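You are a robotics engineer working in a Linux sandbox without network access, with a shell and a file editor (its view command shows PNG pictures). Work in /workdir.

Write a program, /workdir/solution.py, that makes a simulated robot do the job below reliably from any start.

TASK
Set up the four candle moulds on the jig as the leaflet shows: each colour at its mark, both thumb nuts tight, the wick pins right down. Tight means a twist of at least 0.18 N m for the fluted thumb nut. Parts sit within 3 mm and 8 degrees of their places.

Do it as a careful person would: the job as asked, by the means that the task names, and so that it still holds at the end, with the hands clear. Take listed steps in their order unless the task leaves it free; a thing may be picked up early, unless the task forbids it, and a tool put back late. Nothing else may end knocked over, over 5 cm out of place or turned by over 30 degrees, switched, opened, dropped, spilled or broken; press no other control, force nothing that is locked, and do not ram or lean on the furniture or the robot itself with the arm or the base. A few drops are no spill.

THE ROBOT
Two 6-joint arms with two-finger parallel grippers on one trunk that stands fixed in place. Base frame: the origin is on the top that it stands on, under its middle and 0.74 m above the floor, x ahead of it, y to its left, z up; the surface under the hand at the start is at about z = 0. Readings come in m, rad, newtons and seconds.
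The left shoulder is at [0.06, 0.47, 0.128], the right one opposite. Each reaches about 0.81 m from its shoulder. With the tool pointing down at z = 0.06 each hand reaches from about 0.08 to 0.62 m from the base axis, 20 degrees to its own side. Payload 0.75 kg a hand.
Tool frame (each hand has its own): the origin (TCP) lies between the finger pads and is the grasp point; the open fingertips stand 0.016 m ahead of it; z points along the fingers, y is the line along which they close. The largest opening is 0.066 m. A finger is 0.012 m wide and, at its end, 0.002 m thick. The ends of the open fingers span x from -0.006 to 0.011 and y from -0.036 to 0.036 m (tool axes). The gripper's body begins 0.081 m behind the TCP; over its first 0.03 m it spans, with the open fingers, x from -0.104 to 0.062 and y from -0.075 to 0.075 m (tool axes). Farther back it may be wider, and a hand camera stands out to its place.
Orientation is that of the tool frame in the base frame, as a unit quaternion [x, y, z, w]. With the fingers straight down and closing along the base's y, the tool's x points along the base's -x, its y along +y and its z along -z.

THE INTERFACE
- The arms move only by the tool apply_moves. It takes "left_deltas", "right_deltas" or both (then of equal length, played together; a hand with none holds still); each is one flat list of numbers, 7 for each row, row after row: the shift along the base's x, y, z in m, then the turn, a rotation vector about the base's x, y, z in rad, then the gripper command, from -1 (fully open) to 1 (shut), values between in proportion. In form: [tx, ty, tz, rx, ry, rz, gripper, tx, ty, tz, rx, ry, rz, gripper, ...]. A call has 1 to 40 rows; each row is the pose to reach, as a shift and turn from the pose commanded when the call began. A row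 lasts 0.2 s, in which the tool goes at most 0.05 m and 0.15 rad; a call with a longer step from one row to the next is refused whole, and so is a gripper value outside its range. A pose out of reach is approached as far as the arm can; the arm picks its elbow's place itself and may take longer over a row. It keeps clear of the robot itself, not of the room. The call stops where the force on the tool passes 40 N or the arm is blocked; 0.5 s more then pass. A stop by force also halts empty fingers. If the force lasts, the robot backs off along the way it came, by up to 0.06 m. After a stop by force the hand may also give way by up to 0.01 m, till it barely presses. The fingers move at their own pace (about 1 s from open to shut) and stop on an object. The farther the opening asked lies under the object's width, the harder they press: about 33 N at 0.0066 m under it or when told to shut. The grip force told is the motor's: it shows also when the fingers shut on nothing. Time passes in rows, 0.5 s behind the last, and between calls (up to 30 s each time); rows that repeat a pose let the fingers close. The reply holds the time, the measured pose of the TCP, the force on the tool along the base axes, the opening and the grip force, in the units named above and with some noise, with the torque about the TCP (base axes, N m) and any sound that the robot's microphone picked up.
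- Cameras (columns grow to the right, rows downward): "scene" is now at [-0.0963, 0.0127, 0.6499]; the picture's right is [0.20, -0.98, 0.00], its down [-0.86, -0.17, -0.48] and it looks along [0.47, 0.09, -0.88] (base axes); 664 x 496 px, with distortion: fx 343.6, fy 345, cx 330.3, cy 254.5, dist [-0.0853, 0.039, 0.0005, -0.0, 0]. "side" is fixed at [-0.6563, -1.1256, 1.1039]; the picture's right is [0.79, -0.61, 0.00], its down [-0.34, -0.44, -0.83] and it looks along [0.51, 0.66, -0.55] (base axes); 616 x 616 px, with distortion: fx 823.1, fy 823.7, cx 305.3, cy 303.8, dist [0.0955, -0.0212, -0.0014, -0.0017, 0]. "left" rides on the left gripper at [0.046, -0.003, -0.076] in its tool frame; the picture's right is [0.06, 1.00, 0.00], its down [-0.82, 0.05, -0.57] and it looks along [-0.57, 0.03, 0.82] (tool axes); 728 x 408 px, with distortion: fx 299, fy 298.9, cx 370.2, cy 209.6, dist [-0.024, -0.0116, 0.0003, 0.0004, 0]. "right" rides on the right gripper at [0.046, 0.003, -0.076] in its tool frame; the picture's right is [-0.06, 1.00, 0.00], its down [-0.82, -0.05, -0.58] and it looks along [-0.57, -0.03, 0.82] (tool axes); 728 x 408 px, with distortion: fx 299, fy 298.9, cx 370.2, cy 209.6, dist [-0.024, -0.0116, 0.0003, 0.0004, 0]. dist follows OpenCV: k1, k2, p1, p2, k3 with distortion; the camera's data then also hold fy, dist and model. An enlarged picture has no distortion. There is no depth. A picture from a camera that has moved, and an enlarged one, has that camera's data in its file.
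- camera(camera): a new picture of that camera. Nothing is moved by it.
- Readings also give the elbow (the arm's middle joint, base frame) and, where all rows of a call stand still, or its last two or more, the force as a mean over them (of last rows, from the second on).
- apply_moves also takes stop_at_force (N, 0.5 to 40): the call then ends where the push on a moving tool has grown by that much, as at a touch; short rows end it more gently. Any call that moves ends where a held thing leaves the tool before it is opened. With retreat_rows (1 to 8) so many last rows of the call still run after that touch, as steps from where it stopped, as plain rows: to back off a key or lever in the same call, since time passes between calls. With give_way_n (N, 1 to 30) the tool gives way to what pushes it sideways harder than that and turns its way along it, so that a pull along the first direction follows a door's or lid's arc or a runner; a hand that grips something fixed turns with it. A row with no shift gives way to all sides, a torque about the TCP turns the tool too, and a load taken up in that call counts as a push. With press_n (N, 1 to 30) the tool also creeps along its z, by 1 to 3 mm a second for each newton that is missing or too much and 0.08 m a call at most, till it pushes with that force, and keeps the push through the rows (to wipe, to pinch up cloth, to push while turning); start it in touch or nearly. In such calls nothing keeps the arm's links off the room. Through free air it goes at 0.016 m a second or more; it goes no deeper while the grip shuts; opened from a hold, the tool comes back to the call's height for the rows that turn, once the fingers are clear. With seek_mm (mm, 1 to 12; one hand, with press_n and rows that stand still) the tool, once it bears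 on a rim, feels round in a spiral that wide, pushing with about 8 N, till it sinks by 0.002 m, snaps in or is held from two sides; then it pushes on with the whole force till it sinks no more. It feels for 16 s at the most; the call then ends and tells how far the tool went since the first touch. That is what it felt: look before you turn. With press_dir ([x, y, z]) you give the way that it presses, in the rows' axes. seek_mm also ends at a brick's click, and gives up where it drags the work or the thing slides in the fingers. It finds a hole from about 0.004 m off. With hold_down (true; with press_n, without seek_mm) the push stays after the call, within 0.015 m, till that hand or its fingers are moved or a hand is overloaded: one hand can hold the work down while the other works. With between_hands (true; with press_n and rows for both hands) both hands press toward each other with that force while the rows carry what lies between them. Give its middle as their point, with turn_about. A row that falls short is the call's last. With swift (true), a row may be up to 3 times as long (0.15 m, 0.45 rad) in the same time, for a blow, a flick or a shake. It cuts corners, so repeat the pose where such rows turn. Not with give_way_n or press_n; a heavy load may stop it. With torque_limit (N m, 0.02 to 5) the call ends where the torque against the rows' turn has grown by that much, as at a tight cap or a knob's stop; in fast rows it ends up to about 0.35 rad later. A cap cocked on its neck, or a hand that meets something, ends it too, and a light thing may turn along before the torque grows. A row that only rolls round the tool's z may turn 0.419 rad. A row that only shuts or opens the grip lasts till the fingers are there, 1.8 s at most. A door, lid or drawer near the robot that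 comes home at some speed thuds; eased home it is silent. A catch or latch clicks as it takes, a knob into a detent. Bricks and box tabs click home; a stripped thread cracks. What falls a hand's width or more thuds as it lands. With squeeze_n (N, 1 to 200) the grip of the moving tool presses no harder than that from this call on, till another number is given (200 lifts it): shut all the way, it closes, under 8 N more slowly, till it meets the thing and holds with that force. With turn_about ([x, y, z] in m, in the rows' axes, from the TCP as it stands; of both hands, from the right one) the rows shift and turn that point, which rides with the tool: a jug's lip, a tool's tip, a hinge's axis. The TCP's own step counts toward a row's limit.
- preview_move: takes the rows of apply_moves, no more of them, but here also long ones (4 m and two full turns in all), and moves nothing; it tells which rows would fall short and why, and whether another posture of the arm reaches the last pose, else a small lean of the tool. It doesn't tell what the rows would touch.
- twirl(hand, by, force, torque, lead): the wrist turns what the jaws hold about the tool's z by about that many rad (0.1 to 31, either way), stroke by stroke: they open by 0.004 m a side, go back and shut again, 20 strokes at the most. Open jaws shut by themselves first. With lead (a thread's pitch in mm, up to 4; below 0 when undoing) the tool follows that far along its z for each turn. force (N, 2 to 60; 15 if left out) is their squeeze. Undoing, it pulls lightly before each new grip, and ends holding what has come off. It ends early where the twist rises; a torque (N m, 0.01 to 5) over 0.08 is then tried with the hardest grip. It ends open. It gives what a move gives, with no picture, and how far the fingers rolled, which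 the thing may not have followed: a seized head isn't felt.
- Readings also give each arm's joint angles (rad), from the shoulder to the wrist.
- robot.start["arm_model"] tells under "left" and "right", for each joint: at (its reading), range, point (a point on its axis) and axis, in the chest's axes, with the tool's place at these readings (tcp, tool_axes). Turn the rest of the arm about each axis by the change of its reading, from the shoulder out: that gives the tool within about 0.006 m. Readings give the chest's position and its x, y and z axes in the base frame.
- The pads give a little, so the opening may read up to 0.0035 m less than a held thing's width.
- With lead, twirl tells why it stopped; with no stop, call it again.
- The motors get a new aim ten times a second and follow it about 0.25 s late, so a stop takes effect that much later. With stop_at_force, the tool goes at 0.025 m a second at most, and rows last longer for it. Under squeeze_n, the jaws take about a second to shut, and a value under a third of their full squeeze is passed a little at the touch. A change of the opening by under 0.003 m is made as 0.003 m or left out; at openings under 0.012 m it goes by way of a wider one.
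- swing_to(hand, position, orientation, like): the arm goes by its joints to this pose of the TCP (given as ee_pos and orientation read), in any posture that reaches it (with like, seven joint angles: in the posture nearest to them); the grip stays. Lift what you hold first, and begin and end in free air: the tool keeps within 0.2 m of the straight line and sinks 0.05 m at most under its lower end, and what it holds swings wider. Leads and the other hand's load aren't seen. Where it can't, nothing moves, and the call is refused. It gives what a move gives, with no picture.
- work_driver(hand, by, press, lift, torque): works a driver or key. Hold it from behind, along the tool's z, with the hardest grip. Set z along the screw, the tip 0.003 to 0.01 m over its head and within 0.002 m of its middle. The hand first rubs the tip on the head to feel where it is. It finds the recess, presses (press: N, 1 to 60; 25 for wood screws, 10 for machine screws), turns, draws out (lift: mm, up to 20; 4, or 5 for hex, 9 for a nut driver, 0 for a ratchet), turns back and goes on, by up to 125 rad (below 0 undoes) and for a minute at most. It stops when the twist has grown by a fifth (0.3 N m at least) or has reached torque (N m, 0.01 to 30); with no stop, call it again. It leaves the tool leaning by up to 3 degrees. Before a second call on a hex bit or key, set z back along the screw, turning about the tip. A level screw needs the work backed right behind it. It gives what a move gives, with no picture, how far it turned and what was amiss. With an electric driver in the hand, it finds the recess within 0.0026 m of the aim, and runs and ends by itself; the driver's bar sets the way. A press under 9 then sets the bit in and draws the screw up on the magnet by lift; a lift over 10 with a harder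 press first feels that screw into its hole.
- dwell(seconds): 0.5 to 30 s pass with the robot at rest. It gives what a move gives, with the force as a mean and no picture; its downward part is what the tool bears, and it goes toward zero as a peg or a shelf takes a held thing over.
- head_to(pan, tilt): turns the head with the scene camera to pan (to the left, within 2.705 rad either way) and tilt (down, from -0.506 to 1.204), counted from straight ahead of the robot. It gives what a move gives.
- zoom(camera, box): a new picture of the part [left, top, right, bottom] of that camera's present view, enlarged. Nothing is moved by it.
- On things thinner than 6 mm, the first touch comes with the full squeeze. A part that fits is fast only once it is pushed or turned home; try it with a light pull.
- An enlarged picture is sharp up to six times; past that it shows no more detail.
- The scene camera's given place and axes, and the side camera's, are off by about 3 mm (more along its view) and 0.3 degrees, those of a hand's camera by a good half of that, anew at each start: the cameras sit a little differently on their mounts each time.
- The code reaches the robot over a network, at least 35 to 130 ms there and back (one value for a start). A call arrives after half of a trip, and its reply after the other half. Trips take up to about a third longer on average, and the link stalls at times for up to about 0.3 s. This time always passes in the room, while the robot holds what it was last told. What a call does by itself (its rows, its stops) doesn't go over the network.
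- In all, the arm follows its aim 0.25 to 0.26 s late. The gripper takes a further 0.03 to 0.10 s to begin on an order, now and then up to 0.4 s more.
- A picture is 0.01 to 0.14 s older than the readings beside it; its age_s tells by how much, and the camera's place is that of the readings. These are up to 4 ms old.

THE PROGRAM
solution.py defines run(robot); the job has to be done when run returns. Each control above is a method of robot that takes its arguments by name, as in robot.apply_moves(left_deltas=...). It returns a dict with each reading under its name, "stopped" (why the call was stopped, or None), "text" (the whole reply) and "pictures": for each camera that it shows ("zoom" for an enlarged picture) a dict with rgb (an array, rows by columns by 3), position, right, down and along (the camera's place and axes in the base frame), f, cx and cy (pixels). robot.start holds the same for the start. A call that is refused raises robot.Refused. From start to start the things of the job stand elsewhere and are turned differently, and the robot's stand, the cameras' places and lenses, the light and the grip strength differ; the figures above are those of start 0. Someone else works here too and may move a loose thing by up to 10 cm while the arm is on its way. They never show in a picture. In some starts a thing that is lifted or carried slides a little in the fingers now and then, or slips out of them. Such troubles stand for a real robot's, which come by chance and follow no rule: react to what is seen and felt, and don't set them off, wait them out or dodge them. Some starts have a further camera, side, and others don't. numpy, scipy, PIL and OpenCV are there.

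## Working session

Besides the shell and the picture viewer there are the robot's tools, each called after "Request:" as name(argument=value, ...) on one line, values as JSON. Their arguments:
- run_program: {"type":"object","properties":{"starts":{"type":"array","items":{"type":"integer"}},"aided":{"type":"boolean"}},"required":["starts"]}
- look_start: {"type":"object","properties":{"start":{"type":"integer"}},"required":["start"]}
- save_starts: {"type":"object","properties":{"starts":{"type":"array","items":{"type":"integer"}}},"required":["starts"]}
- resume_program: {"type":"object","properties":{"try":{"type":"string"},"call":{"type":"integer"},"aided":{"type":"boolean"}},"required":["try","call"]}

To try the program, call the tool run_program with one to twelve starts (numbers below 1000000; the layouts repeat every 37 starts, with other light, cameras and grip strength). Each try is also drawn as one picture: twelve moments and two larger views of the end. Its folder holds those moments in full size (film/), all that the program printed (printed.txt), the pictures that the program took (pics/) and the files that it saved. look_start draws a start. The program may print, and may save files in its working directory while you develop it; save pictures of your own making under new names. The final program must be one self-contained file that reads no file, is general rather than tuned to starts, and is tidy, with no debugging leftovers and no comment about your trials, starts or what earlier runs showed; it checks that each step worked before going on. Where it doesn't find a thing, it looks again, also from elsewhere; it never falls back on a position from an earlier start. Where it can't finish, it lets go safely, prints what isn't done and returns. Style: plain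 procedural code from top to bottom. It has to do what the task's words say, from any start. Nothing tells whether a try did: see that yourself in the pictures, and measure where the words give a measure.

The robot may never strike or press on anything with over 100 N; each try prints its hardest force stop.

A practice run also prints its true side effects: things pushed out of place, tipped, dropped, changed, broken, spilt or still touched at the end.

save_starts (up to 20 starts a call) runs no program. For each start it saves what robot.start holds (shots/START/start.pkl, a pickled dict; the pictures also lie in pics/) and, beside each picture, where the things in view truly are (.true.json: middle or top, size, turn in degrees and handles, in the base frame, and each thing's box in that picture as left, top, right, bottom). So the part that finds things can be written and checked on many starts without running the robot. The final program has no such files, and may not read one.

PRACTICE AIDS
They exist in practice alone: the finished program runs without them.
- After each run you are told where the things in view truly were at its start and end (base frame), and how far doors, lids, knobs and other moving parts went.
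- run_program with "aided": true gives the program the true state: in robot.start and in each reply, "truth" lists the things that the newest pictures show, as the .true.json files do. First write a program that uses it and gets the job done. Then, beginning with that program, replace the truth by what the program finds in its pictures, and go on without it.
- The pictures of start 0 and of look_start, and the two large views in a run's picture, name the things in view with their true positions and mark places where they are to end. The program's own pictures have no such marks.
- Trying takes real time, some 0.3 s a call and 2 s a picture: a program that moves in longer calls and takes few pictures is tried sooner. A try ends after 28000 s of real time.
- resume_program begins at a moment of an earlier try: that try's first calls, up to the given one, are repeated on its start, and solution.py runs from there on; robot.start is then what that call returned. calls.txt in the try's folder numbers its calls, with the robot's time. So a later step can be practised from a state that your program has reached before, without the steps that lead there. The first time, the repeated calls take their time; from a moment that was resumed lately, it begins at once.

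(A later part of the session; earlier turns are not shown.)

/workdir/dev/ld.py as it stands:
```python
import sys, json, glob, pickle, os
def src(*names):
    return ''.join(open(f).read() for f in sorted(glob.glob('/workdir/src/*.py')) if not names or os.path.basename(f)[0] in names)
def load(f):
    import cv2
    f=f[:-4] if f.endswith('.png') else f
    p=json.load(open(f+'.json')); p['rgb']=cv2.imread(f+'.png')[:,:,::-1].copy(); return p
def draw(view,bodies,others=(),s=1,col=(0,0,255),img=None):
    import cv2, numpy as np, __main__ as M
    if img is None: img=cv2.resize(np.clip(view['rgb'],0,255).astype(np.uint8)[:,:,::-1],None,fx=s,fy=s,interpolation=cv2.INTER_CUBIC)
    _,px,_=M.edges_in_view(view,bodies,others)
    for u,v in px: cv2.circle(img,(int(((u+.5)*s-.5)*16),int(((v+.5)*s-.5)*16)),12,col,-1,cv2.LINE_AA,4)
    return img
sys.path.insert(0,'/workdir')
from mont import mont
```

Request:
run_program(starts=[0,1,3,6,9,10,12,13,15,17,18,19])

```text
start 0: the program ran to its end; ended at 756 s after 527 calls; force stops 1, the hardest at 50 N; side effects: none; picture: runs/020_start0/film.png
truly, at the start (base frame, m): round mould seal middle [0.285, -0.281, 0.004], turned 40.0 degrees; round mould tube middle [0.304, 0.281, 0.035], turned -120.0 degrees; round centring cap middle [0.062, 0.192, 0.012], turned 61.0 degrees; wick pin middle [0.376, -0.201, 0.058], turned -90.0 degrees; square mould seal middle [0.468, -0.245, 0.004], turned -125.0 degrees; square mould tube middle [0.388, 0.373, 0.035], turned -93.0 degrees; square centring cap middle [0.149, -0.009, 0.012], turned -102.0 degrees; wick pin middle [0.376, -0.241, 0.058], turned -90.0 degrees; hexagonal mould seal middle [0.477, 0.457, 0.004], turned -72.0 degrees; hexagonal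 mould tube middle [0.117, 0.323, 0.035], turned -162.0 degrees; hexagonal centring cap middle [0.15, -0.26, 0.012], turned 178.0 degrees; wick pin middle [0.376, -0.281, 0.058], turned -90.0 degrees; octagonal mould seal middle [0.234, 0.487, 0.004], turned 46.0 degrees; octagonal mould tube middle [0.131, 0.086, 0.035], turned 87.0 degrees; octagonal centring cap middle [0.473, -0.366, 0.012], turned -22.0 degrees; wick pin middle [0.376, -0.321, 0.058], turned -90.0 degrees
truly, at the end (base frame, m): round mould seal middle [0.239, 0.178, 0.02], turned 128.0 degrees; round mould tube middle [0.304, 0.281, 0.035], turned -120.0 degrees; round centring cap middle [0.062, 0.192, 0.012], turned 61.0 degrees; wick pin middle [0.376, -0.201, 0.058], turned -90.0 degrees; square mould seal middle [0.239, 0.088, 0.02], turned -90.0 degrees; square mould tube middle [0.388, 0.373, 0.035], turned -93.0 degrees; square centring cap middle [0.149, -0.009, 0.012], turned -102.0 degrees; wick pin middle [0.376, -0.241, 0.058], turned -90.0 degrees; hexagonal mould seal middle [0.239, 0.012, 0.02], turned -150.0 degrees; hexagonal mould tube middle [0.117, 0.323, 0.035], turned -162.0 degrees; hexagonal centring cap middle [0.15, -0.26, 0.012], turned 178.0 degrees; wick pin middle [0.376, -0.281, 0.058], turned -90.0 degrees; octagonal mould seal middle [0.24, -0.078, 0.02], turned -135.0 degrees; octagonal mould tube middle [0.131, 0.086, 0.035], turned 87.0 degrees; octagonal centring cap middle [0.473, -0.366, 0.012], turned -22.0 degrees; wick pin middle [0.376, -0.321, 0.058], turned -90.0 degrees
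118 Trouble: the pink seal is not where it was.
156 Trouble: the left arm was stopped: stopped in row 6 (left hand): the force on the tool passed its limit at 50 
205 Trouble: the fingers have not closed on the pink seal.
253 Trouble: the fingers have not closed on the pink seal.
301 Trouble: the fingers have not closed on the pink seal.
390 Trouble: the left arm was stopped: stopped in row 1 (left hand): the held thing left the tool; the commanded p
391 Trouble: the pink seal has slipped out of the fingers.
443 Trouble: the fingers have not closed on the pink seal.
493 Trouble: the fingers have not closed on the pink seal.
527 Not done: pink tube, teal tube, yellow tube, purple tube, pink cap, teal cap, yellow cap, purple cap, left bar
t 756

start 1: the program ran to its end; ended at 2100 s after 1432 calls; force stops 3, the hardest at 45 N; side effects: gw mould nut is still touched; picture: runs/020_start1/film.png
truly, at the start (base frame, m): round mould seal middle [0.517, -0.282, 0.004], turned -128.0 degrees; round mould tube middle [0.389, 0.366, 0.035], turned -16.0 degrees; round centring cap middle [0.498, -0.017, 0.012], turned -85.0 degrees; wick pin middle [0.426, -0.251, 0.058], turned -90.0 degrees; square mould seal middle [0.395, -0.494, 0.004], turned -173.0 degrees; square mould tube middle [0.123, 0.147, 0.035], turned -132.0 degrees; square centring cap middle [0.514, 0.26, 0.012], turned -93.0 degrees; wick pin middle [0.426, -0.291, 0.058], turned -90.0 degrees; hexagonal mould seal middle [0.41, 0.461, 0.004], turned 109.0 degrees; hexagonal mould tube middle [0.118, -0.043, 0.035], turned 11.0 degrees; hexagonal centring cap middle [0.196, -0.21, 0.012], turned -100.0 degrees; wick pin middle [0.426, -0.331, 0.058], turned -90.0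 degrees; octagonal mould seal middle [0.427, 0.278, 0.004], turned 119.0 degrees; octagonal mould tube middle [0.409, 0.141, 0.035], turned -54.0 degrees; octagonal centring cap middle [0.493, -0.126, 0.012], turned -4.0 degrees; wick pin middle [0.426, -0.371, 0.058], turned -90.0 degrees
truly, at the end (base frame, m): round mould seal middle [0.29, 0.127, 0.02], turned -79.0 degrees; round mould tube middle [0.29, 0.128, 0.059], turned -62.0 degrees; round centring cap middle [0.291, 0.128, 0.099], turned -40.0 degrees; wick pin middle [0.426, -0.251, 0.058], turned -90.0 degrees; square mould seal middle [0.29, 0.038, 0.02], turned -89.0 degrees; square mould tube middle [0.29, 0.037, 0.059], turned 180.0 degrees; square centring cap middle [0.29, 0.038, 0.099], turned 180.0 degrees; wick pin middle [0.426, -0.291, 0.058], turned -90.0 degrees; hexagonal mould seal middle [0.29, -0.038, 0.02], turned 30.0 degrees; hexagonal mould tube middle [0.29, -0.038, 0.059], turned -30.0 degrees; hexagonal centring cap middle [0.29, -0.037, 0.099], turned 30.0 degrees; wick pin middle [0.426, -0.331, 0.058], turned -90.0 degrees; octagonal mould seal middle [0.29, -0.128, 0.02], turned 44.0 degrees; octagonal mould tube middle [0.29, -0.128, 0.059], turned -91.0 degrees; octagonal centring cap middle [0.29, -0.129, 0.099], turned -1.0 degrees; wick pin middle [0.426, -0.371, 0.058], turned -90.0 degrees
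434 Trouble: the pink cap does not sit in its place.
531 Trouble: the pink cap is not where it was.
763 Trouble: the right arm was stopped: stopped in row 16 (right hand): the force on the tool passed its limit at 
767 Trouble: the right arm was stopped: stopped in row 6 (right hand): the force on the tool passed its limit at 4
771 Trouble: the right arm was stopped: stopped in row 8 (right hand): the force on the tool passed its limit at 4
775 Trouble: the right arm was stopped: stopped in row 11 (right hand): the arm was blocked (hand on something out
814 Trouble: no hand gets at a bar.
881 Trouble: the right arm was stopped: stopped in row 4 (right hand): the held thing left the tool; the commanded
882 Trouble: the yellow cap has slipped out of the fingers.
932 Trouble: the right arm was stopped: stopped in row 1 (right hand): the held thing left the tool; the commanded
933 Trouble: the yellow cap has slipped out of the fingers.
1231 Trouble: the nut is not where it was.
1432 TimeoutError('dev limit')
t 2100

start 3: the program ran to its end; ended at 1577 s after 1190 calls; force stops 0; side effects: none; picture: runs/020_start3/film.png
truly, at the start (base frame, m): round mould seal middle [0.036, -0.121, 0.004], turned 133.0 degrees; round mould tube middle [0.169, 0.166, 0.035], turned -93.0 degrees; round centring cap middle [0.457, 0.027, 0.012], turned 57.0 degrees; wick pin middle [0.376, -0.301, 0.058], turned -90.0 degrees; square mould seal middle [0.284, -0.299, 0.004], turned -4.0 degrees; square mould tube middle [0.24, 0.213, 0.035], turned 95.0 degrees; square centring cap middle [0.396, 0.162, 0.012], turned -136.0 degrees; wick pin middle [0.376, -0.341, 0.058], turned -90.0 degrees; hexagonal mould seal middle [0.565, 0.335, 0.004], turned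 26.0 degrees; hexagonal mould tube middle [0.2, 0.294, 0.035], turned -173.0 degrees; hexagonal centring cap middle [0.426, -0.488, 0.012], turned -97.0 degrees; wick pin middle [0.376, -0.381, 0.058], turned -90.0 degrees; octagonal mould seal middle [0.401, 0.249, 0.004], turned -139.0 degrees; octagonal mould tube middle [0.29, 0.389, 0.035], turned 147.0 degrees; octagonal centring cap middle [0.449, -0.138, 0.012], turned -138.0 degrees; wick pin middle [0.376, -0.421, 0.058], turned -90.0 degrees
truly, at the end (base frame, m): round mould seal middle [0.24, 0.077, 0.02], turned 159.0 degrees; round mould tube middle [0.241, 0.078, 0.059], turned -97.0 degrees; round centring cap middle [0.241, 0.077, 0.1], turned 51.0 degrees; wick pin middle [0.241, 0.077, 0.076], turned 120.0 degrees; square mould seal middle [0.241, -0.012, 0.02], turned -180.0 degrees; square mould tube middle [0.24, -0.012, 0.059], turned 90.0 degrees; square centring cap middle [0.24, -0.012, 0.099], turned -180.0 degrees; wick pin middle [0.24, -0.012, 0.076], turned 135.0 degrees; hexagonal mould seal middle [0.24, -0.088, 0.02], turned -30.0 degrees; hexagonal mould tube middle [0.24, -0.088, 0.059], turned 90.0 degrees; hexagonal centring cap middle [0.241, -0.088, 0.099], turned -30.0 degrees; wick pin middle [0.241, -0.178, 0.076], turned -164.0 degrees; octagonal mould seal middle [0.24, -0.177, 0.02], turned -180.0 degrees; octagonal mould tube middle [0.24, -0.178, 0.059], turned 90.0 degrees; octagonal centring cap middle [0.241, -0.178, 0.099], turned 180.0 degrees; wick pin middle [0.241, -0.088, 0.076], turned 10.0 degrees
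151 Trouble: the purple seal is not where it was.
1025 Trouble: the fingers have not closed on the pin.
1071 Trouble: the fingers have not closed on the pin.
1190 All four moulds are set up.
t 1576

start 6: the program ran to its end; ended at 1193 s after 873 calls; force stops 0; side effects: none; picture: runs/020_start6/film.png
truly, at the start (base frame, m): round mould seal middle [0.075, 0.129, 0.004], turned 0.0 degrees; round mould tube middle [0.236, 0.646, 0.035], turned 8.0 degrees; round centring cap middle [0.439, 0.688, 0.012], turned -94.0 degrees; wick pin middle [0.426, -0.051, 0.058], turned -90.0 degrees; square mould seal middle [0.227, -0.092, 0.004], turned -40.0 degrees; square mould tube middle [0.489, 0.552, 0.035], turned 145.0 degrees; square centring cap middle [0.208, 0.412, 0.012], turned -176.0 degrees; wick pin middle [0.426, -0.091, 0.058], turned -90.0 degrees; hexagonal mould seal middle [0.269, 0.517, 0.004], turned 72.0 degrees; hexagonal mould tube middle [0.487, 0.17, 0.035], turned 68.0 degrees; hexagonal centring cap middle [0.263, -0.209, 0.012], turned 115.0 degrees; wick pin middle [0.426, -0.131, 0.058], turned -90.0 degrees; octagonal mould seal middle [0.104, 0.278, 0.004], turned 48.0 degrees; octagonal mould tube middle [0.403, 0.289, 0.035], turned 173.0 degrees; octagonal centring cap middle [0.559, -0.104, 0.012], turned 134.0 degrees; wick pin middle [0.426, -0.171, 0.058], turned -90.0 degrees
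truly, at the end (base frame, m): round mould seal middle [0.291, 0.328, 0.02], turned 0.0 degrees; round mould tube middle [0.29, 0.328, 0.059], turned -98.0 degrees; round centring cap middle [0.29, 0.328, 0.1], turned -169.0 degrees; wick pin middle [0.291, 0.327, 0.076], turned -104.0 degrees; square mould seal middle [0.29, 0.238, 0.02], turned 180.0 degrees; square mould tube middle [0.29, 0.238, 0.059], turned 0.0 degrees; square centring cap middle [0.291, 0.238, 0.099], turned 90.0 degrees; wick pin middle [0.291, 0.237, 0.076], turned -134.0 degrees; hexagonal mould seal middle [0.29, 0.162, 0.02], turned 151.0 degrees; hexagonal mould tube middle [0.29, 0.162, 0.059], turned 90.0 degrees; hexagonal centring cap middle [0.29, 0.163, 0.1], turned -151.0 degrees; wick pin middle [0.291, 0.073, 0.076], turned -60.0 degrees; octagonal mould seal middle [0.29, 0.071, 0.02], turned 179.0 degrees; octagonal mould tube middle [0.29, 0.072, 0.059], turned 89.0 degrees; octagonal centring cap middle [0.29, 0.072, 0.099], turned 180.0 degrees; wick pin middle [0.29, 0.163, 0.076], turned -135.0 degrees
873 All four moulds are set up.
t 1192

start 9: the program ran to its end; ended at 1121 s after 869 calls; force stops 0; side effects: none; picture: runs/020_start9/film.png
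truly, at the start (base frame, m): round mould seal middle [0.5, -0.255, 0.004], turned -141.0 degrees; round mould tube middle [0.394, 0.039, 0.035], turned -101.0 degrees; round centring cap middle [0.144, -0.087, 0.012], turned 28.0 degrees; wick pin middle [0.426, -0.351, 0.058], turned -90.0 degrees; square mould seal middle [0.235, -0.409, 0.004], turned 16.0 degrees; square mould tube middle [0.379, 0.129, 0.035], turned 156.0 degrees; square centring cap middle [0.392, 0.271, 0.012], turned -57.0 degrees; wick pin middle [0.426, -0.391, 0.058], turned -90.0 degrees; hexagonal mould seal middle [0.184, 0.322, 0.004], turned -142.0 degrees; hexagonal mould tube middle [0.388, -0.043, 0.035], turned 114.0 degrees; hexagonal centring cap middle [0.166, -0.179, 0.012], turned -109.0 degrees; wick pin middle [0.426, -0.431, 0.058], turned -90.0 degrees; octagonal mould seal middle [0.144, 0.202, 0.004], turned 57.0 degrees; octagonal mould tube middle [0.13, 0.028, 0.035], turned -114.0 degrees; octagonal centring cap middle [0.184, -0.26, 0.012], turned 141.0 degrees; wick pin middle [0.426, -0.471, 0.058], turned -90.0 degrees
truly, at the end (base frame, m): round mould seal middle [0.29, 0.027, 0.02], turned -139.0 degrees; round mould tube middle [0.29, 0.028, 0.059], turned -116.0 degrees; round centring cap middle [0.29, 0.029, 0.099], turned 42.0 degrees; wick pin middle [0.291, -0.227, 0.076], turned -15.0 degrees; square mould seal middle [0.29, -0.062, 0.02], turned 0.0 degrees; square mould tube middle [0.29, -0.062, 0.059], turned 90.0 degrees; square centring cap middle [0.291, -0.063, 0.099], turned 90.0 degrees; wick pin middle [0.291, -0.138, 0.076], turned -59.0 degrees; hexagonal mould seal middle [0.289, -0.138, 0.02], turned -30.0 degrees; hexagonal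 mould tube middle [0.29, -0.138, 0.059], turned -90.0 degrees; hexagonal centring cap middle [0.29, -0.137, 0.099], turned -90.0 degrees; wick pin middle [0.291, -0.062, 0.076], turned -44.0 degrees; octagonal mould seal middle [0.29, -0.228, 0.02], turned 135.0 degrees; octagonal mould tube middle [0.29, -0.228, 0.059], turned -90.0 degrees; octagonal centring cap middle [0.29, -0.227, 0.099], turned 135.0 degrees; wick pin middle [0.29, 0.029, 0.076], turned -28.0 degrees
869 All four moulds are set up.
t 1120

start 10: the program ran to its end; ended at 1595 s after 1185 calls; force stops 0; side effects: none; picture: runs/020_start10/film.png
truly, at the start (base frame, m): round mould seal middle [0.11, -0.061, 0.004], turned 161.0 degrees; round mould tube middle [0.513, 0.143, 0.035], turned 95.0 degrees; round centring cap middle [0.153, 0.598, 0.012], turned 4.0 degrees; wick pin middle [0.426, -0.051, 0.058], turned -90.0 degrees; square mould seal middle [0.528, -0.243, 0.004], turned -164.0 degrees; square mould tube middle [0.529, 0.508, 0.035], turned -147.0 degrees; square centring cap middle [0.491, 0.375, 0.012], turned -168.0 degrees; wick pin middle [0.426, -0.091, 0.058], turned -90.0 degrees; hexagonal mould seal middle [0.306, 0.673, 0.004], turned 117.0 degrees; hexagonal mould tube middle [0.382, 0.525, 0.035], turned 41.0 degrees; hexagonal centring cap middle [0.238, -0.087, 0.012], turned 179.0 degrees; wick pin middle [0.426, -0.131, 0.058], turned -90.0 degrees; octagonal mould seal middle [0.325, 0.42, 0.004], turned -164.0 degrees; octagonal mould tube middle [0.405, 0.344, 0.035], turned 37.0 degrees; octagonal centring cap middle [0.151, 0.083, 0.012], turned 18.0 degrees; wick pin middle [0.426, -0.171, 0.058], turned -90.0 degrees
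truly, at the end (base frame, m): round mould seal middle [0.29, 0.329, 0.02], turned -96.0 degrees; round mould tube middle [0.29, 0.328, 0.059], turned -161.0 degrees; round centring cap middle [0.291, 0.328, 0.1], turned -104.0 degrees; wick pin middle [0.291, 0.328, 0.076], turned -106.0 degrees; square mould seal middle [0.29, 0.238, 0.02], turned 90.0 degrees; square mould tube middle [0.29, 0.238, 0.059], turned 90.0 degrees; square centring cap middle [0.291, 0.237, 0.099], turned 0.0 degrees; wick pin middle [0.291, 0.237, 0.076], turned -133.0 degrees; hexagonal mould seal middle [0.29, 0.162, 0.02], turned 30.0 degrees; hexagonal mould tube middle [0.29, 0.162, 0.059], turned -30.0 degrees; hexagonal centring cap middle [0.29, 0.163, 0.099], turned -150.0 degrees; wick pin middle [0.289, 0.163, 0.076], turned 16.0 degrees; octagonal mould seal middle [0.29, 0.072, 0.02], turned -45.0 degrees; octagonal mould tube middle [0.29, 0.072, 0.059], turned -45.0 degrees; octagonal centring cap middle [0.29, 0.072, 0.1], turned 45.0 degrees; wick pin middle [0.29, 0.072, 0.076], turned -29.0 degrees
84 Trouble: the purple seal is not where it was.
954 Trouble: the pin cannot be put down as it sits in the fingers.
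1069 Trouble: the pin cannot be put down as it sits in the fingers.
1185 All four moulds are set up.
t 1593

start 12: the program ran to its end; ended at 1353 s after 1017 calls; force stops 0; side effects: none; picture: runs/020_start12/film.png
truly, at the start (base frame, m): round mould seal middle [0.303, -0.402, 0.004], turned 79.0 degrees; round mould tube middle [0.455, 0.118, 0.035], turned 139.0 degrees; round centring cap middle [0.568, 0.323, 0.012], turned 9.0 degrees; wick pin middle [0.426, -0.251, 0.058], turned -90.0 degrees; square mould seal middle [0.155, -0.323, 0.004], turned 45.0 degrees; square mould tube middle [0.345, 0.382, 0.035], turned 107.0 degrees; square centring cap middle [0.366, 0.13, 0.012], turned -1.0 degrees; wick pin middle [0.426, -0.291, 0.058], turned -90.0 degrees; hexagonal mould seal middle [0.127, 0.025, 0.004], turned 20.0 degrees; hexagonal mould tube middle [0.08, 0.261, 0.035], turned -119.0 degrees; hexagonal centring cap middle [0.319, -0.236, 0.012], turned -21.0 degrees; wick pin middle [0.426, -0.331, 0.058], turned -90.0 degrees; octagonal mould seal middle [0.172, 0.218, 0.004], turned -150.0 degrees; octagonal mould tube middle [0.52, 0.016, 0.035], turned 150.0 degrees; octagonal centring cap middle [0.569, -0.355, 0.012], turned 178.0 degrees; wick pin middle [0.426, -0.371, 0.058], turned -90.0 degrees
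truly, at the end (base frame, m): round mould seal middle [0.29, 0.128, 0.02], turned -125.0 degrees; round mould tube middle [0.29, 0.128, 0.059], turned 123.0 degrees; round centring cap middle [0.291, 0.127, 0.1], turned -38.0 degrees; wick pin middle [0.29, -0.037, 0.076], turned 135.0 degrees; square mould seal middle [0.29, 0.038, 0.02], turned 0.0 degrees; square mould tube middle [0.29, 0.038, 0.059], turned 0.0 degrees; square centring cap middle [0.29, 0.038, 0.099], turned 90.0 degrees; wick pin middle [0.29, -0.127, 0.076], turned -30.0 degrees; hexagonal mould seal middle [0.29, -0.038, 0.02], turned 30.0 degrees; hexagonal mould tube middle [0.29, -0.038, 0.059], turned -90.0 degrees; hexagonal centring cap middle [0.29, -0.038, 0.1], turned -29.0 degrees; wick pin middle [0.291, 0.039, 0.076], turned -36.0 degrees; octagonal mould seal middle [0.29, -0.128, 0.02], turned 180.0 degrees; octagonal mould tube middle [0.29, -0.128, 0.059], turned 90.0 degrees; octagonal centring cap middle [0.289, -0.127, 0.099], turned -135.0 degrees; wick pin middle [0.29, 0.127, 0.076], turned -29.0 degrees
1017 All four moulds are set up.
t 1352

start 13: the program ran to its end; ended at 630 s after 476 calls; force stops 5, the hardest at 62 N; side effects: none; picture: runs/020_start13/film.png
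truly, at the start (base frame, m): round mould seal middle [0.307, -0.25, 0.004], turned 156.0 degrees; round mould tube middle [0.16, 0.171, 0.035], turned -151.0 degrees; round centring cap middle [0.429, 0.525, 0.012], turned 105.0 degrees; wick pin middle [0.376, -0.101, 0.058], turned -90.0 degrees; square mould seal middle [0.019, 0.105, 0.004], turned -167.0 degrees; square mould tube middle [0.174, 0.335, 0.019], turned -55.0 degrees; square centring cap middle [0.349, 0.501, 0.012], turned -151.0 degrees; wick pin middle [0.376, -0.141, 0.058], turned -90.0 degrees; hexagonal mould seal middle [0.238, 0.406, 0.004], turned 19.0 degrees; hexagonal mould tube middle [0.129, 0.292, 0.035], turned 108.0 degrees; hexagonal centring cap middle [0.139, -0.213, 0.012], turned -91.0 degrees; wick pin middle [0.376, -0.181, 0.058], turned -90.0 degrees; octagonal mould seal middle [0.44, 0.297, 0.004], turned 60.0 degrees; octagonal mould tube middle [0.35, 0.428, 0.035], turned 10.0 degrees; octagonal centring cap middle [0.247, -0.132, 0.012], turned 120.0 degrees; wick pin middle [0.376, -0.221, 0.058], turned -90.0 degrees
truly, at the end (base frame, m): round mould seal middle [0.24, 0.278, 0.028], turned -30.0 degrees; round mould tube middle [0.16, 0.171, 0.035], turned -151.0 degrees; round centring cap middle [0.429, 0.525, 0.012], turned 105.0 degrees; wick pin middle [0.376, -0.101, 0.058], turned -90.0 degrees; square mould seal middle [0.24, 0.188, 0.02], turned 90.0 degrees; square mould tube middle [0.174, 0.335, 0.019], turned -55.0 degrees; square centring cap middle [0.349, 0.501, 0.012], turned -151.0 degrees; wick pin middle [0.376, -0.141, 0.058], turned -90.0 degrees; hexagonal mould seal middle [0.24, 0.113, 0.02], turned 90.0 degrees; hexagonal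 mould tube middle [0.129, 0.292, 0.035], turned 108.0 degrees; hexagonal centring cap middle [0.139, -0.213, 0.012], turned -91.0 degrees; wick pin middle [0.376, -0.181, 0.058], turned -90.0 degrees; octagonal mould seal middle [0.241, 0.022, 0.02], turned -135.0 degrees; octagonal mould tube middle [0.35, 0.428, 0.035], turned 10.0 degrees; octagonal centring cap middle [0.247, -0.132, 0.012], turned 120.0 degrees; wick pin middle [0.376, -0.221, 0.058], turned -90.0 degrees
183 Trouble: the left arm was stopped: stopped in row 8 (left hand): the force on the tool passed its limit at 48 
232 Trouble: the left arm was stopped: stopped in row 1 (left hand): the held thing left the tool; the commanded p
233 Trouble: the pink seal has slipped out of the fingers.
284 Trouble: the left arm was stopped: stopped in row 1 (left hand): the held thing left the tool; the commanded p
285 Trouble: the pink seal has slipped out of the fingers.
326 Trouble: the left arm was stopped: stopped in row 3 (left hand): the force on the tool passed its limit at 40 
366 Trouble: the left arm was stopped: stopped in row 3 (left hand): the force on the tool passed its limit at 62 
403 Trouble: the left arm was stopped: stopped in row 3 (left hand): the force on the tool passed its limit at 47 
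442 Trouble: the left arm was stopped: stopped in row 3 (left hand): the force on the tool passed its limit at 47 
476 Not done: pink seal, pink tube, teal tube, yellow tube, purple tube, pink cap, teal cap, yellow cap, purple ca
t 630

start 15: the program ran to its end; ended at 1627 s after 1129 calls; force stops 0; side effects: none; picture: runs/020_start15/film.png
truly, at the start (base frame, m): round mould seal middle [0.543, -0.327, 0.004], turned -102.0 degrees; round mould tube middle [0.518, 0.0, 0.035], turned -53.0 degrees; round centring cap middle [0.166, 0.361, 0.012], turned -27.0 degrees; wick pin middle [0.426, -0.251, 0.058], turned -90.0 degrees; square mould seal middle [0.353, -0.435, 0.004], turned -155.0 degrees; square mould tube middle [0.393, 0.11, 0.035], turned 64.0 degrees; square centring cap middle [0.179, -0.107, 0.012], turned 87.0 degrees; wick pin middle [0.426, -0.291, 0.058], turned -90.0 degrees; hexagonal mould seal middle [0.502, 0.311, 0.004], turned 153.0 degrees; hexagonal mould tube middle [0.493, 0.133, 0.035], turned 144.0 degrees; hexagonal centring cap middle [0.189, -0.304, 0.012], turned 88.0 degrees; wick pin middle [0.426, -0.331, 0.058], turned -90.0 degrees; octagonal mould seal middle [0.411, 0.464, 0.004], turned 120.0 degrees; octagonal mould tube middle [0.444, 0.229, 0.035], turned -109.0 degrees; octagonal centring cap middle [0.612, -0.252, 0.012], turned -89.0 degrees; wick pin middle [0.426, -0.371, 0.058], turned -90.0 degrees
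truly, at the end (base frame, m): round mould seal middle [0.29, 0.128, 0.02], turned 79.0 degrees; round mould tube middle [0.29, 0.127, 0.059], turned -68.0 degrees; round centring cap middle [0.29, 0.127, 0.099], turned -39.0 degrees; wick pin middle [0.426, -0.251, 0.058], turned -90.0 degrees; square mould seal middle [0.29, 0.038, 0.02], turned -90.0 degrees; square mould tube middle [0.29, 0.038, 0.059], turned 0.0 degrees; square centring cap middle [0.29, 0.038, 0.099], turned 90.0 degrees; wick pin middle [0.426, -0.291, 0.058], turned -90.0 degrees; hexagonal mould seal middle [0.29, -0.038, 0.02], turned 90.0 degrees; hexagonal mould tube middle [0.29, -0.038, 0.059], turned 150.0 degrees; hexagonal centring cap middle [0.29, -0.037, 0.1], turned 90.0 degrees; wick pin middle [0.426, -0.331, 0.058], turned -90.0 degrees; octagonal mould seal middle [0.29, -0.128, 0.02], turned 45.0 degrees; octagonal mould tube middle [0.29, -0.128, 0.059], turned 180.0 degrees; octagonal centring cap middle [0.29, -0.128, 0.099], turned -90.0 degrees; wick pin middle [0.426, -0.371, 0.058], turned -90.0 degrees
518 Trouble: the right arm was stopped: stopped in row 5 (right hand): the held thing left the tool; the commanded
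519 Trouble: the nut has slipped out of the fingers.
775 Trouble: the nut is not where it was.
914 Trouble: the left arm was stopped: stopped in row 2 (left hand): the held thing left the tool; the commanded p
915 Trouble: the nut has slipped out of the fingers.
956 Trouble: the nut is not where it was.
1089 Trouble: the right arm was stopped: stopped in row 2 (right hand): the held thing left the tool; the commanded
1090 Trouble: the nut has slipped out of the fingers.
1129 Not done: left nut, pink pin, teal pin, yellow pin, purple pin.
t 1627

start 17: the program ran to its end; ended at 1274 s after 957 calls; force stops 0; side effects: none; picture: runs/020_start17/film.png
truly, at the start (base frame, m): round mould seal middle [0.363, -0.428, 0.004], turned -149.0 degrees; round mould tube middle [0.509, 0.168, 0.035], turned 157.0 degrees; round centring cap middle [0.127, 0.171, 0.012], turned -91.0 degrees; wick pin middle [0.426, -0.251, 0.058], turned -90.0 degrees; square mould seal middle [0.272, -0.234, 0.004], turned -17.0 degrees; square mould tube middle [0.581, 0.343, 0.035], turned -161.0 degrees; square centring cap middle [0.202, -0.098, 0.012], turned 136.0 degrees; wick pin middle [0.426, -0.291, 0.058], turned -90.0 degrees; hexagonal mould seal middle [0.323, 0.516, 0.004], turned -66.0 degrees; hexagonal mould tube middle [0.455, 0.084, 0.035], turned 135.0 degrees; hexagonal centring cap middle [0.111, -0.32, 0.012], turned 157.0 degrees; wick pin middle [0.426, -0.331, 0.058], turned -90.0 degrees; octagonal mould seal middle [0.258, 0.242, 0.004], turned 167.0 degrees; octagonal mould tube middle [0.417, 0.372, 0.035], turned 91.0 degrees; octagonal centring cap middle [0.571, -0.271, 0.012], turned -152.0 degrees; wick pin middle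 [0.426, -0.371, 0.058], turned -90.0 degrees
truly, at the end (base frame, m): round mould seal middle [0.29, 0.128, 0.02], turned -88.0 degrees; round mould tube middle [0.29, 0.128, 0.059], turned -98.0 degrees; round centring cap middle [0.29, 0.128, 0.1], turned -76.0 degrees; wick pin middle [0.291, -0.038, 0.076], turned 59.0 degrees; square mould seal middle [0.289, 0.038, 0.02], turned 0.0 degrees; square mould tube middle [0.29, 0.038, 0.059], turned 90.0 degrees; square centring cap middle [0.29, 0.038, 0.099], turned 180.0 degrees; wick pin middle [0.291, -0.128, 0.076], turned -46.0 degrees; hexagonal mould seal middle [0.29, -0.039, 0.02], turned -150.0 degrees; hexagonal mould tube middle [0.29, -0.038, 0.059], turned 90.0 degrees; hexagonal centring cap middle [0.29, -0.038, 0.1], turned 30.0 degrees; wick pin middle [0.291, 0.039, 0.076], turned -34.0 degrees; octagonal mould seal middle [0.291, -0.128, 0.02], turned 135.0 degrees; octagonal mould tube middle [0.29, -0.128, 0.059], turned 180.0 degrees; octagonal centring cap middle [0.29, -0.127, 0.099], turned 45.0 degrees; wick pin middle [0.29, 0.128, 0.076], turned 0.0 degrees
117 Trouble: the purple seal is not where it was.
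957 All four moulds are set up.
t 1273

start 18: the program ran to its end; ended at 1515 s after 1056 calls; force stops 0; side effects: none; picture: runs/020_start18/film.png
truly, at the start (base frame, m): round mould seal middle [0.375, -0.177, 0.004], turned -122.0 degrees; round mould tube middle [0.452, 0.024, 0.035], turned -79.0 degrees; round centring cap middle [0.041, 0.255, 0.012], turned -172.0 degrees; wick pin middle [0.376, -0.251, 0.058], turned -90.0 degrees; square mould seal middle [0.551, -0.321, 0.004], turned 157.0 degrees; square mould tube middle [0.409, 0.142, 0.035], turned -105.0 degrees; square centring cap middle [0.126, 0.077, 0.012], turned -4.0 degrees; wick pin middle [0.376, -0.291, 0.058], turned -90.0 degrees; hexagonal mould seal middle [0.278, 0.305, 0.004], turned -61.0 degrees; hexagonal mould tube middle [0.36, 0.368, 0.035], turned 84.0 degrees; hexagonal centring cap middle [0.468, -0.274, 0.012], turned 142.0 degrees; wick pin middle [0.376, -0.331, 0.058], turned -90.0 degrees; octagonal mould seal middle [0.556, 0.293, 0.004], turned -13.0 degrees; octagonal mould tube middle [0.21, 0.43, 0.035], turned 87.0 degrees; octagonal centring cap middle [0.127, -0.08, 0.012], turned -150.0 degrees; wick pin middle [0.376, -0.371, 0.058], turned -90.0 degrees
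truly, at the end (base frame, m): round mould seal middle [0.24, 0.128, 0.02], turned -12.0 degrees; round mould tube middle [0.24, 0.128, 0.059], turned -96.0 degrees; round centring cap middle [0.24, 0.127, 0.1], turned -143.0 degrees; wick pin middle [0.241, 0.128, 0.076], turned -75.0 degrees; square mould seal middle [0.24, 0.038, 0.02], turned -90.0 degrees; square mould tube middle [0.24, 0.038, 0.059], turned 180.0 degrees; square centring cap middle [0.241, 0.038, 0.099], turned 0.0 degrees; wick pin middle [0.24, -0.038, 0.076], turned -64.0 degrees; hexagonal mould seal middle [0.24, -0.039, 0.02], turned -90.0 degrees; hexagonal mould tube middle [0.24, -0.038, 0.059], turned 30.0 degrees; hexagonal centring cap middle [0.24, -0.038, 0.1], turned -150.0 degrees; wick pin middle [0.241, -0.128, 0.076], turned -15.0 degrees; octagonal mould seal middle [0.241, -0.128, 0.02], turned 180.0 degrees; octagonal mould tube middle [0.24, -0.128, 0.059], turned 180.0 degrees; octagonal centring cap middle [0.24, -0.128, 0.099], turned -180.0 degrees; wick pin middle [0.241, 0.037, 0.076], turned -46.0 degrees
30 Trouble: the teal seal is not where it was.
844 Trouble: the left arm was stopped: stopped in row 11 (left hand): the held thing left the tool; the commanded 
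845 Trouble: the pin has slipped out of the fingers.
896 Trouble: the pin is not where it was.
1056 All four moulds are set up.
t 1513

start 19: the program ran to its end; ended at 1353 s after 1027 calls; force stops 0; side effects: none; picture: runs/020_start19/film.png
truly, at the start (base frame, m): round mould seal middle [0.256, -0.387, 0.004], turned 135.0 degrees; round mould tube middle [0.246, 0.244, 0.035], turned -165.0 degrees; round centring cap middle [0.41, 0.306, 0.012], turned 113.0 degrees; wick pin middle [0.426, -0.251, 0.058], turned -90.0 degrees; square mould seal middle [0.173, -0.034, 0.004], turned 124.0 degrees; square mould tube middle [0.381, 0.406, 0.035], turned 10.0 degrees; square centring cap middle [0.572, 0.367, 0.012], turned -93.0 degrees; wick pin middle [0.426, -0.291, 0.058], turned -90.0 degrees; hexagonal mould seal middle [0.481, 0.174, 0.004], turned 130.0 degrees; hexagonal mould tube middle [0.329, 0.309, 0.035], turned 34.0 degrees; hexagonal centring cap middle [0.239, -0.295, 0.012], turned 85.0 degrees; wick pin middle [0.426, -0.331, 0.058], turned -90.0 degrees; octagonal mould seal middle [0.226, 0.397, 0.004], turned -176.0 degrees; octagonal mould tube middle [0.118, 0.04, 0.035], turned 172.0 degrees; octagonal centring cap middle [0.137, -0.202, 0.012], turned -150.0 degrees; wick pin middle [0.426, -0.371, 0.058], turned -90.0 degrees
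truly, at the end (base frame, m): round mould seal middle [0.29, 0.127, 0.02], turned -72.0 degrees; round mould tube middle [0.29, 0.129, 0.059], turned -180.0 degrees; round centring cap middle [0.29, 0.128, 0.1], turned 98.0 degrees; wick pin middle [0.291, -0.128, 0.076], turned -31.0 degrees; square mould seal middle [0.29, 0.038, 0.02], turned -90.0 degrees; square mould tube middle [0.29, 0.038, 0.059], turned -90.0 degrees; square centring cap middle [0.29, 0.038, 0.099], turned 180.0 degrees; wick pin middle [0.291, -0.038, 0.076], turned 165.0 degrees; hexagonal mould seal middle [0.29, -0.039, 0.02], turned 30.0 degrees; hexagonal mould tube middle [0.29, -0.038, 0.059], turned -30.0 degrees; hexagonal centring cap middle [0.291, -0.038, 0.099], turned 90.0 degrees; wick pin middle [0.291, 0.038, 0.076], turned -30.0 degrees; octagonal mould seal middle [0.29, -0.128, 0.02], turned 45.0 degrees; octagonal mould tube middle [0.29, -0.128, 0.059], turned -179.0 degrees; octagonal centring cap middle [0.291, -0.128, 0.1], turned -180.0 degrees; wick pin middle [0.29, 0.128, 0.076], turned 153.0 degrees
31 Trouble: the teal seal is not where it was.
927 Trouble: the pin has slipped out of the fingers.
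1027 All four moulds are set up.
t 1351
```

```bash
cd /workdir/dev; cp -r ../src /tmp/src_020; cat lg.sh tr.sh off.py; bash lg.sh 020_start0 95 260 210
```

```text
#!/bin/bash
# lg.sh run from to [width]
grep -v -e relax -e ' travel ' -e PRINT /workdir/runs/$1/out.txt | sed 's/  */ /g; s/ left / L /; s/ right / R /; s/\[ /[/g; s/take_bearings/bear/; s/check_held/held/; s/set_fingers/fing/' | awk -v a=$2 -v b=$3 '$1>=a && $1<=b' | sed -E 's/(-?[0-9]+\.[0-9])[0-9]/\1/g2' | cut -c1-${4:-150}
#!/bin/bash
# tr.sh run [from to]: moves, hunts and troubles only
./lg.sh $1 ${2:-0} ${3:-9999} ${4:-140} | grep -E '=====|TROUBLE|RESULT|fit_anyhow|NO PLAN|Trace|Error' | grep -v injected
# offline helpers: load a saved state of a run and its pictures
from ld import *
exec(src())
import zlib
np.set_printoptions(precision=2, suppress=True, linewidth=200)
U=np.r_[[1000]*3,[57.3]*3]
@functools.cache
def log(run): return {d['n']:d for d in pickle.load(open(f'../runs/{run}/log.pkl','rb'))}
@functools.cache
def files(run):
    N=[n for n,d in log(run).items() if d['call'] in('camera','zoom')]
    F=sorted(glob.glob(f'../runs/{run}/pics/*.png'),key=lambda f:int(os.path.basename(f).split('_')[0]))[-len(N):]
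    return dict(zip(N,F))
def state(run,n):
    c,a,p,q=pickle.loads(zlib.decompress(open(f'../runs/{run}/state_{n}.bin','rb').read())); cell.update(c); arms.update(a); parts[:]=p; places[:]=q
    for x in parts: x['model']=part_model(x['kind'],x['colour']); x.update({k:v for k,v in new_part(x['kind'],x['colour']).items() if k not in x or k=='hue'})
def at(run,n):
    L=log(run); k=max(k for k in L if k<=n and 'left_ee_pos' in L[k]); take_readings(L[k])
def view_at(run,n,hand):
    at(run,n); v=make_view(load(files(run)[n])); v['pose']=tool_pose(hand)@arms[hand]['eye']; return v
def pano(run,n):
    v=pickle.load(open(f'../runs/{run}/pano_{n}.pkl','rb')); v['rgb']=cv2.imread(f'../runs/{run}/pano_{n}.jpg')[:,:,::-1].astype(np.float32); v['cache']={}; return v
def numbers(run,pre): return sorted(int(f.split('_')[-1].split('.')[0]) for f in glob.glob(f'../runs/{run}/{pre}_*') if not f.endswith('.pkl'))
 96 195 measure R pink seal 0.85/1 arm [0.1 -0.1 -0.9 -0.0 0.0 -0.0] part [286.8 -283.7 0.1] -30.0 0.1
 97 196 glide R moved [-1.86 -0.2 -34.8] off [0.2 0.3 -0.0 0.0 -0.1 -0.1] F [1.2, 0.2, 6.5] w 20.4
 98 196 measure R pink seal 0.85/1 arm [-0.0 -0.1 -0.1 -0.0 0.0 -0.0] part [286.7 -283.9 0.2] -30.0 0.1
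 99 198 glide R moved [0.21 0.3 -10.7 ] off [0.5 0.7 0.6 0.0 -0.0 -0.1] F [1.8, 1.2, 6.0] w 20.4
101 200 fing R 0.00 w 7.3 N 23.5 moved [-0.0 -0.2 0.0 -0.0 0.0 -0.0]
103 201 fit_held 1 True 0.85/1 [1.4 0.4 0.2 0.4 -0.3 0.5]
103 201 held R 0.85/1 change [1.4 0.4 0.2 0.4 -0.3 0.5] foot [3.5 -22.5 18.9] axis [0.4 0.4 -57.3 ]
105 205 fit_held 1 True 0.83/1 [-0.0 -0.0 0.2 0.6 0.8 -0.0]
105 205 held R 0.83/1 change [-0.0 -0.0 0.2 0.6 0.8 -0.0] foot [3.4 -22.5 19.2] axis [-0.4 1.0 -57.2]
105 205 bear R 0.90 [0.6 -0.8 -0.7 0.0 -0.2 0.0]
105 205 look_ahead purple seal held off [-172.05 -10.4 146.8 -1.0 -0.8 -0. ]
106 208 bring_over 0.01 tool [47.6 -86.5 19.0] tilt -0.4 head 90.5 q [1.6 0.2 1.8 0.0 0.9 0.0]
107 208 fit_held 1 True 0.86/1 [0.1 0.0 -0.1 -0.6 0.6 0.0]
107 208 held R 0.86/1 change [0.1 0.0 -0.1 -0.6 0.6 0.0] foot [3.6 -22.4 19.1] axis [-1.0 0.4 -57.2]
108 210 glide R moved [-0.99 -0.6 -22.0] off [-0.0 0.3 2.9 0.2 0.1 -0.3] F [0.7, 0.3, 15.9] w 7.3
110 212 fing R 20.30 w 20.4 N 0.2 moved [-0.0 0.2 -0.0 0.0 0. 0.1 ]
111 212 ===== pink seal -> pink seal L 0.41 tilt 8.0 cant 0.0 head -75.2 20.0 at [69.8 -89.7 -0. ] to [243.9 175.1 16. ]
116 229 measure L pink seal 0.89/1 arm [0.9 -0.1 -0.7 0.0 -0.0 -0.0] part [67.1 -89.5 0.0] -165.3 0.0
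117 230 glide L moved [-1.72 -4.1 -34.0] off [0.3 0.2 -1.1 0.0 0.0 -0.1] F [0.4, -3.1, 5.1] w 19.7
118 230 measure L pink seal 0.13/1 arm [-0.0 0.0 0.0 -0. 0.0 -0. ] part [67.1 -89.5 0.0] -165.3 0.0
118 230 TROUBLE Trouble('the pink seal is not where it was')
132 241 survey missing []
132 241 ===== pink seal -> pink seal L 0.53 tilt 8.0 cant 0.0 head -90.0 20.0 at [15.9 -93.1 0. ] to [243.9 175.1 16. ]
135 255 measure L pink seal 0.91/1 arm [-0.1 -0.0 -0.0 0.0 -0.0 -0. ] part [16.1 -92.9 0.0] 180.0 0.0
136 256 glide L moved [-0.43 -4.6 -33.6] off [0.0 0.9 0.8 0.0 -0.0 0.1] F [0.2, -4.4, 3.9] w 19.7
137 256 measure L pink seal 0.91/1 arm [0.0 0. 0.3 0. -0.0 -0. ] part [15.9 -92.9 0.0] 179.9 0.0
138 258 glide L moved [0.13 -2.3 -16.3] off [0.3 0.6 -0.8 0.2 -0.1 -0.2] F [0.3, 10.6, 2.4] w 19.7
140 260 fing L 0.00 w 7.6 N 26.0 moved [0.0 -0.1 0.2 -0.0 -0.0 -0.0]
142 261 fit_held 1 True 0.82/1 [2.1 0.2 -0.4 0.6 -0.1 0.6]
142 261 held L 0.82/1 change [2.1 0.2 -0.4 0.6 -0.1 0.6] foot [3.7 -22.7 17.8 ] axis [-7.6 0.5 -56.7]
144 267 fit_held 1 True 0.86/1 [0.1 -0.0 -0.1 0.5 -0.3 -0.0]
144 267 held L 0.86/1 change [0.1 -0.0 -0.1 0.5 -0.3 -0.0] foot [3.8 -22.7 17.6] axis [-7.3 1.1 -56.8]
144 267 bear L 0.84 [-0.3 -0.1 0.0 -0.0 -0.1 0.0]
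144 267 look_ahead pink seal held off [0.94 1.4 149. -0.6 -0.2 0. ]
145 269 bring_over 0.22 tool [260.6 190.3 34.3] tilt 7.7 head -44.5 q [-0.9 -0. 2.1 0. 0.8 -0.2]
146 269 fit_held 1 True 0.85/1 [-0. 0.1 -0.1 0.2 -0.3 -0.0]
146 269 held L 0.85/1 change [-0. 0.1 -0.1 0.2 -0.3 -0.0] foot [3.8 -22.6 17.5] axis [-7.0 1.3 -56.8]
146 269 bear L 0.77 [-0.0 1.0 -0.5 0.1 0.2 -0.0]
146 269 look_ahead pink seal held off [0.14 0. 35.9 -0.3 0.1 -0. ]
147 270 glide L moved [0.18 -0.6 -8.9] off [0.4 -0.6 -0.1 -0.3 -0.1 -0.1] F [2.2, -0.3, 6.4] w 7.6
148 270 fit_held 1 True 0.85/1 [0.0 0.0 0.0 -0.2 0.1 0.0]
148 270 held L 0.85/1 change [0.0 0.0 0.0 -0.2 0.1 0.0] foot [3.9 -22.6 17.5] axis [-7.2 1.1 -56.8]
148 270 bear L 0.80 [-0.1 0.0 0.0 0.0 0.0 -0.0]
148 270 look_ahead pink seal held off [0.2 -0.61 26.8 -0.0 -0.1 -0. ]
149 272 glide L moved [1.11 0.7 -10.2] off [1.3 0.1 1.6 0.0 -0.1 0.0] F [-0.1, -0.3, 13.8] w 7.5
149 272 enter True
151 274 fing L 14.00 w 13.1 N 0.1 moved [2.0 1.9 -0.0 0.1 -0.0 -0.0]
154 279 bear L 0.83 [0.1 -0.0 -0.1 -0.0 -0.0 0.2]
155 281 glide L moved [-0.6 -0.24 -12.5] off [-0.7 0.4 2.2 -0.1 -0.0 -0.0] F [0.2, -1.4, 12.2] w 42.6
156 282 glide raised Trouble('the L arm was stopped: stopped in row 6 (left hand): the force on the tool passed its limit at 50 N (the readings are from after the stop); the commanded pose is now the measured o
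156 282 press_seal raised Trouble('the L arm was stopped: stopped in row 6 (left hand): the force on the tool passed its limit at 50 N (the readings are from after the stop); the commanded pose is now the measu
156 282 TROUBLE Trouble('the L arm was stopped: stopped in row 6 (left hand): the force on the tool passed its limit at 50 N (the readings are from after the stop); the commanded pose is now the measured one')
158 285 regain_command L True [0.32 -0.4 0.2 -0.1 -0.1 -0.0]
170 290 survey missing ['pink seal']
184 305 bear L 0.80 [0.8 0.1 -0.1 0.0 0.0 -0.1]
184 305 look_down_on [236.69 168.0 35. ] ('left', array([282.2, 246.3, 260.8]))
188 312 bear L 0.76 [-0.6 -0.5 1.1 0.1 -0.3 -0.1]
188 312 look_down_on [236.69 168.0 35. ] ('left', array([379.6, 83.7, 246.8]))
189 312 fit_anyhow pink seal 0.80 point [236.6 168.0 35. ] [245.3 174.9 31.3] lean 16.6 low 19.8
189 312 examine pink seal [252.48 176.1 5. ] [245.3 174.9 31.3] lean 16.6 low 19.8
189 312 hunt pink seal False [245.37 174.9 31.3] lean 16.6 low 19.8
189 312 ===== pink seal -> pink seal L 7.45 tilt -7.2 cant 6.6 head 22.0 20.0 at [244.2 174.9 27.5] to [243.9 175.1 16. ]
193 332 measure L pink seal 0.80/1 arm [0.0 0.1 -0.8 -0.0 0.1 0.1] part [244.0 175.2 27.3] -67.9 16.4
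194 333 glide L moved [-4.69 1.4 -34.2] off [1.8 -0.1 0.7 -0.4 -0.3 0.0] F [2.4, -0.7, 6.4] w 20.4
195 333 measure L pink seal 0.83/1 arm [0.0 -0.0 0.2 -0.0 0.0 0. ] part [243.9 175.4 26.9] -68.1 15.2
196 335 glide L moved [-2.38 1. -11.6] off [2.0 -0.2 3.8 -0.5 -0.1 0.2] F [4.7, -2.3, 19.9] w 19.2
197 336 glide L moved [-0.18 1.5 4.1] off [0.5 1.9 -1.9 0.3 0.0 0.0] F [1.0, -1.2, -7.5] w 20.4
198 337 glide L moved [0.05 -1.1 -4.1] off [1.9 0.1 3.8 -0.3 -0.2 0.1] F [3.6, -0.7, 22.4] w 19.1
199 338 glide L moved [-1.05 0.2 2.6] off [-0.4 1.0 -3.3 0.0 -0. 0.1] F [-0.3, 0.8, -9.2] w 20.4
200 338 glide L moved [0.2 -0.99 -2.6] off [1.0 -0.6 3.8 -0.1 -0.2 -0.1] F [3.8, -2.0, 22.5] w 19.2
201 339 glide L moved [1.18 0.5 3.7] off [0.9 0.6 -2.3 0.2 0.0 0.0] F [-0.8, -0.5, -7.9] w 20.4
202 340 glide L moved [0.87 -1.1 -3.7] off [3.1 -1.2 3.7 -0.3 -0.2 0.1] F [3.1, -1.7, 23.3] w 19.1
204 342 fing L 23.10 w 21.8 N 0.0 moved [-0.5 1.0 0.4 0.2 0.1 -0.2 ]
205 344 glide L moved [6.41 -3.1 46.8] off [-0.0 0.3 -0.9 0.1 -0.2 0.0] F [-0.8, 0.1, -8.5] w 23.4
205 344 TROUBLE Trouble('the fingers have not closed on the pink seal')
218 351 survey missing ['pink seal']
232 365 bear L 0.80 [0.3 0.3 -0.0 -0.0 0.0 -0.0]
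232 365 look_down_on [236.69 168.0 35. ] ('left', array([284.1, 247.0, 257.3]))
236 372 bear L 0.76 [-0.4 -0.5 0.6 0.0 -0.1 -0.1]
236 372 look_down_on [236.69 168.0 35. ] ('left', array([380.0, 84.8, 245.2]))
237 372 fit_anyhow pink seal 0.81 point [236.6 168.0 35. ] [245.3 174.9 31.2] lean 16.5 low 19.7
237 372 examine pink seal [252.48 176.1 5. ] [245.3 174.9 31.2] lean 16.5 low 19.7
237 372 hunt pink seal False [245.32 174.9 31.2] lean 16.5 low 19.7
237 372 ===== pink seal -> pink seal L 8.71 tilt 0.3 cant -5.4 head -21.5 20.0 at [244.1 175.0 27.3] to [243.9 175.1 16. ]
241 391 measure L pink seal 0.89/1 arm [0.0 0.1 -0.4 -0.0 0.0 0.1] part [244.0 175.3 26.9] -111.8 15.9
242 393 glide L moved [-2.19 -1.7 -34.9] off [-1.3 1.4 -1.2 0.2 0.2 0.3] F [1.3, -1.7, 5.2] w 19.9
243 393 measure L pink seal 0.85/1 arm [0.0 -0.0 0.0 -0.0 -0. 0. ] part [243.8 175.7 26.9] -111.9 16.1
244 394 glide L moved [0.71 -2.5 -10.2] off [-0.2 0.4 5.3 -0.1 0.0 -0.1] F [-2.3, 8.1, 30.7] w 18.9
245 395 glide L moved [-0.04 1.4 2.5] off [-0.4 0.8 -2.0 0.2 -0.0 0.2] F [0.1, 1.0, -8.6] w 19.9
246 396 glide L moved [0.21 -1.4 -2.4] off [-0.0 0.4 5.4 -0.4 -0.2 -0.4 ] F [-1.4, 7.5, 27.0] w 19.0
247 397 glide L moved [1.05 0.5 4.0] off [0.7 -0.0 -0.4 0.1 -0.1 0.1] F [0.6, -0.1, -7.4] w 19.9
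248 398 glide L moved [0.54 -1.6 -3.8] off [1.5 -0.6 5.6 -0.4 -0.4 0.0] F [0.7, 5.5, 30.4] w 19.1
249 399 glide L moved [-0.9 2.22 2.3] off [0.4 0.4 -1.9 0.0 0.0 -0.0] F [-0.8, 0.2, -9.3] w 19.9
250 400 glide L moved [0.3 -1. -2.65] off [0.9 0.5 5.3 -0.3 -0.1 -0.0] F [0.5, 5.6, 30.4] w 19.0
252 402 fing L 23.00 w 22.7 N 0.0 moved [1.5 -0.3 0.2 -0.2 -0.2 0.2]
253 404 glide L moved [0.56 5.9 49.2] off [-0.1 -0.0 -1.4 0.2 -0.1 -0.0] F [-0.1, -0.4, -7.6] w 22.7
253 404 TROUBLE Trouble('the fingers have not closed on the pink seal')
```

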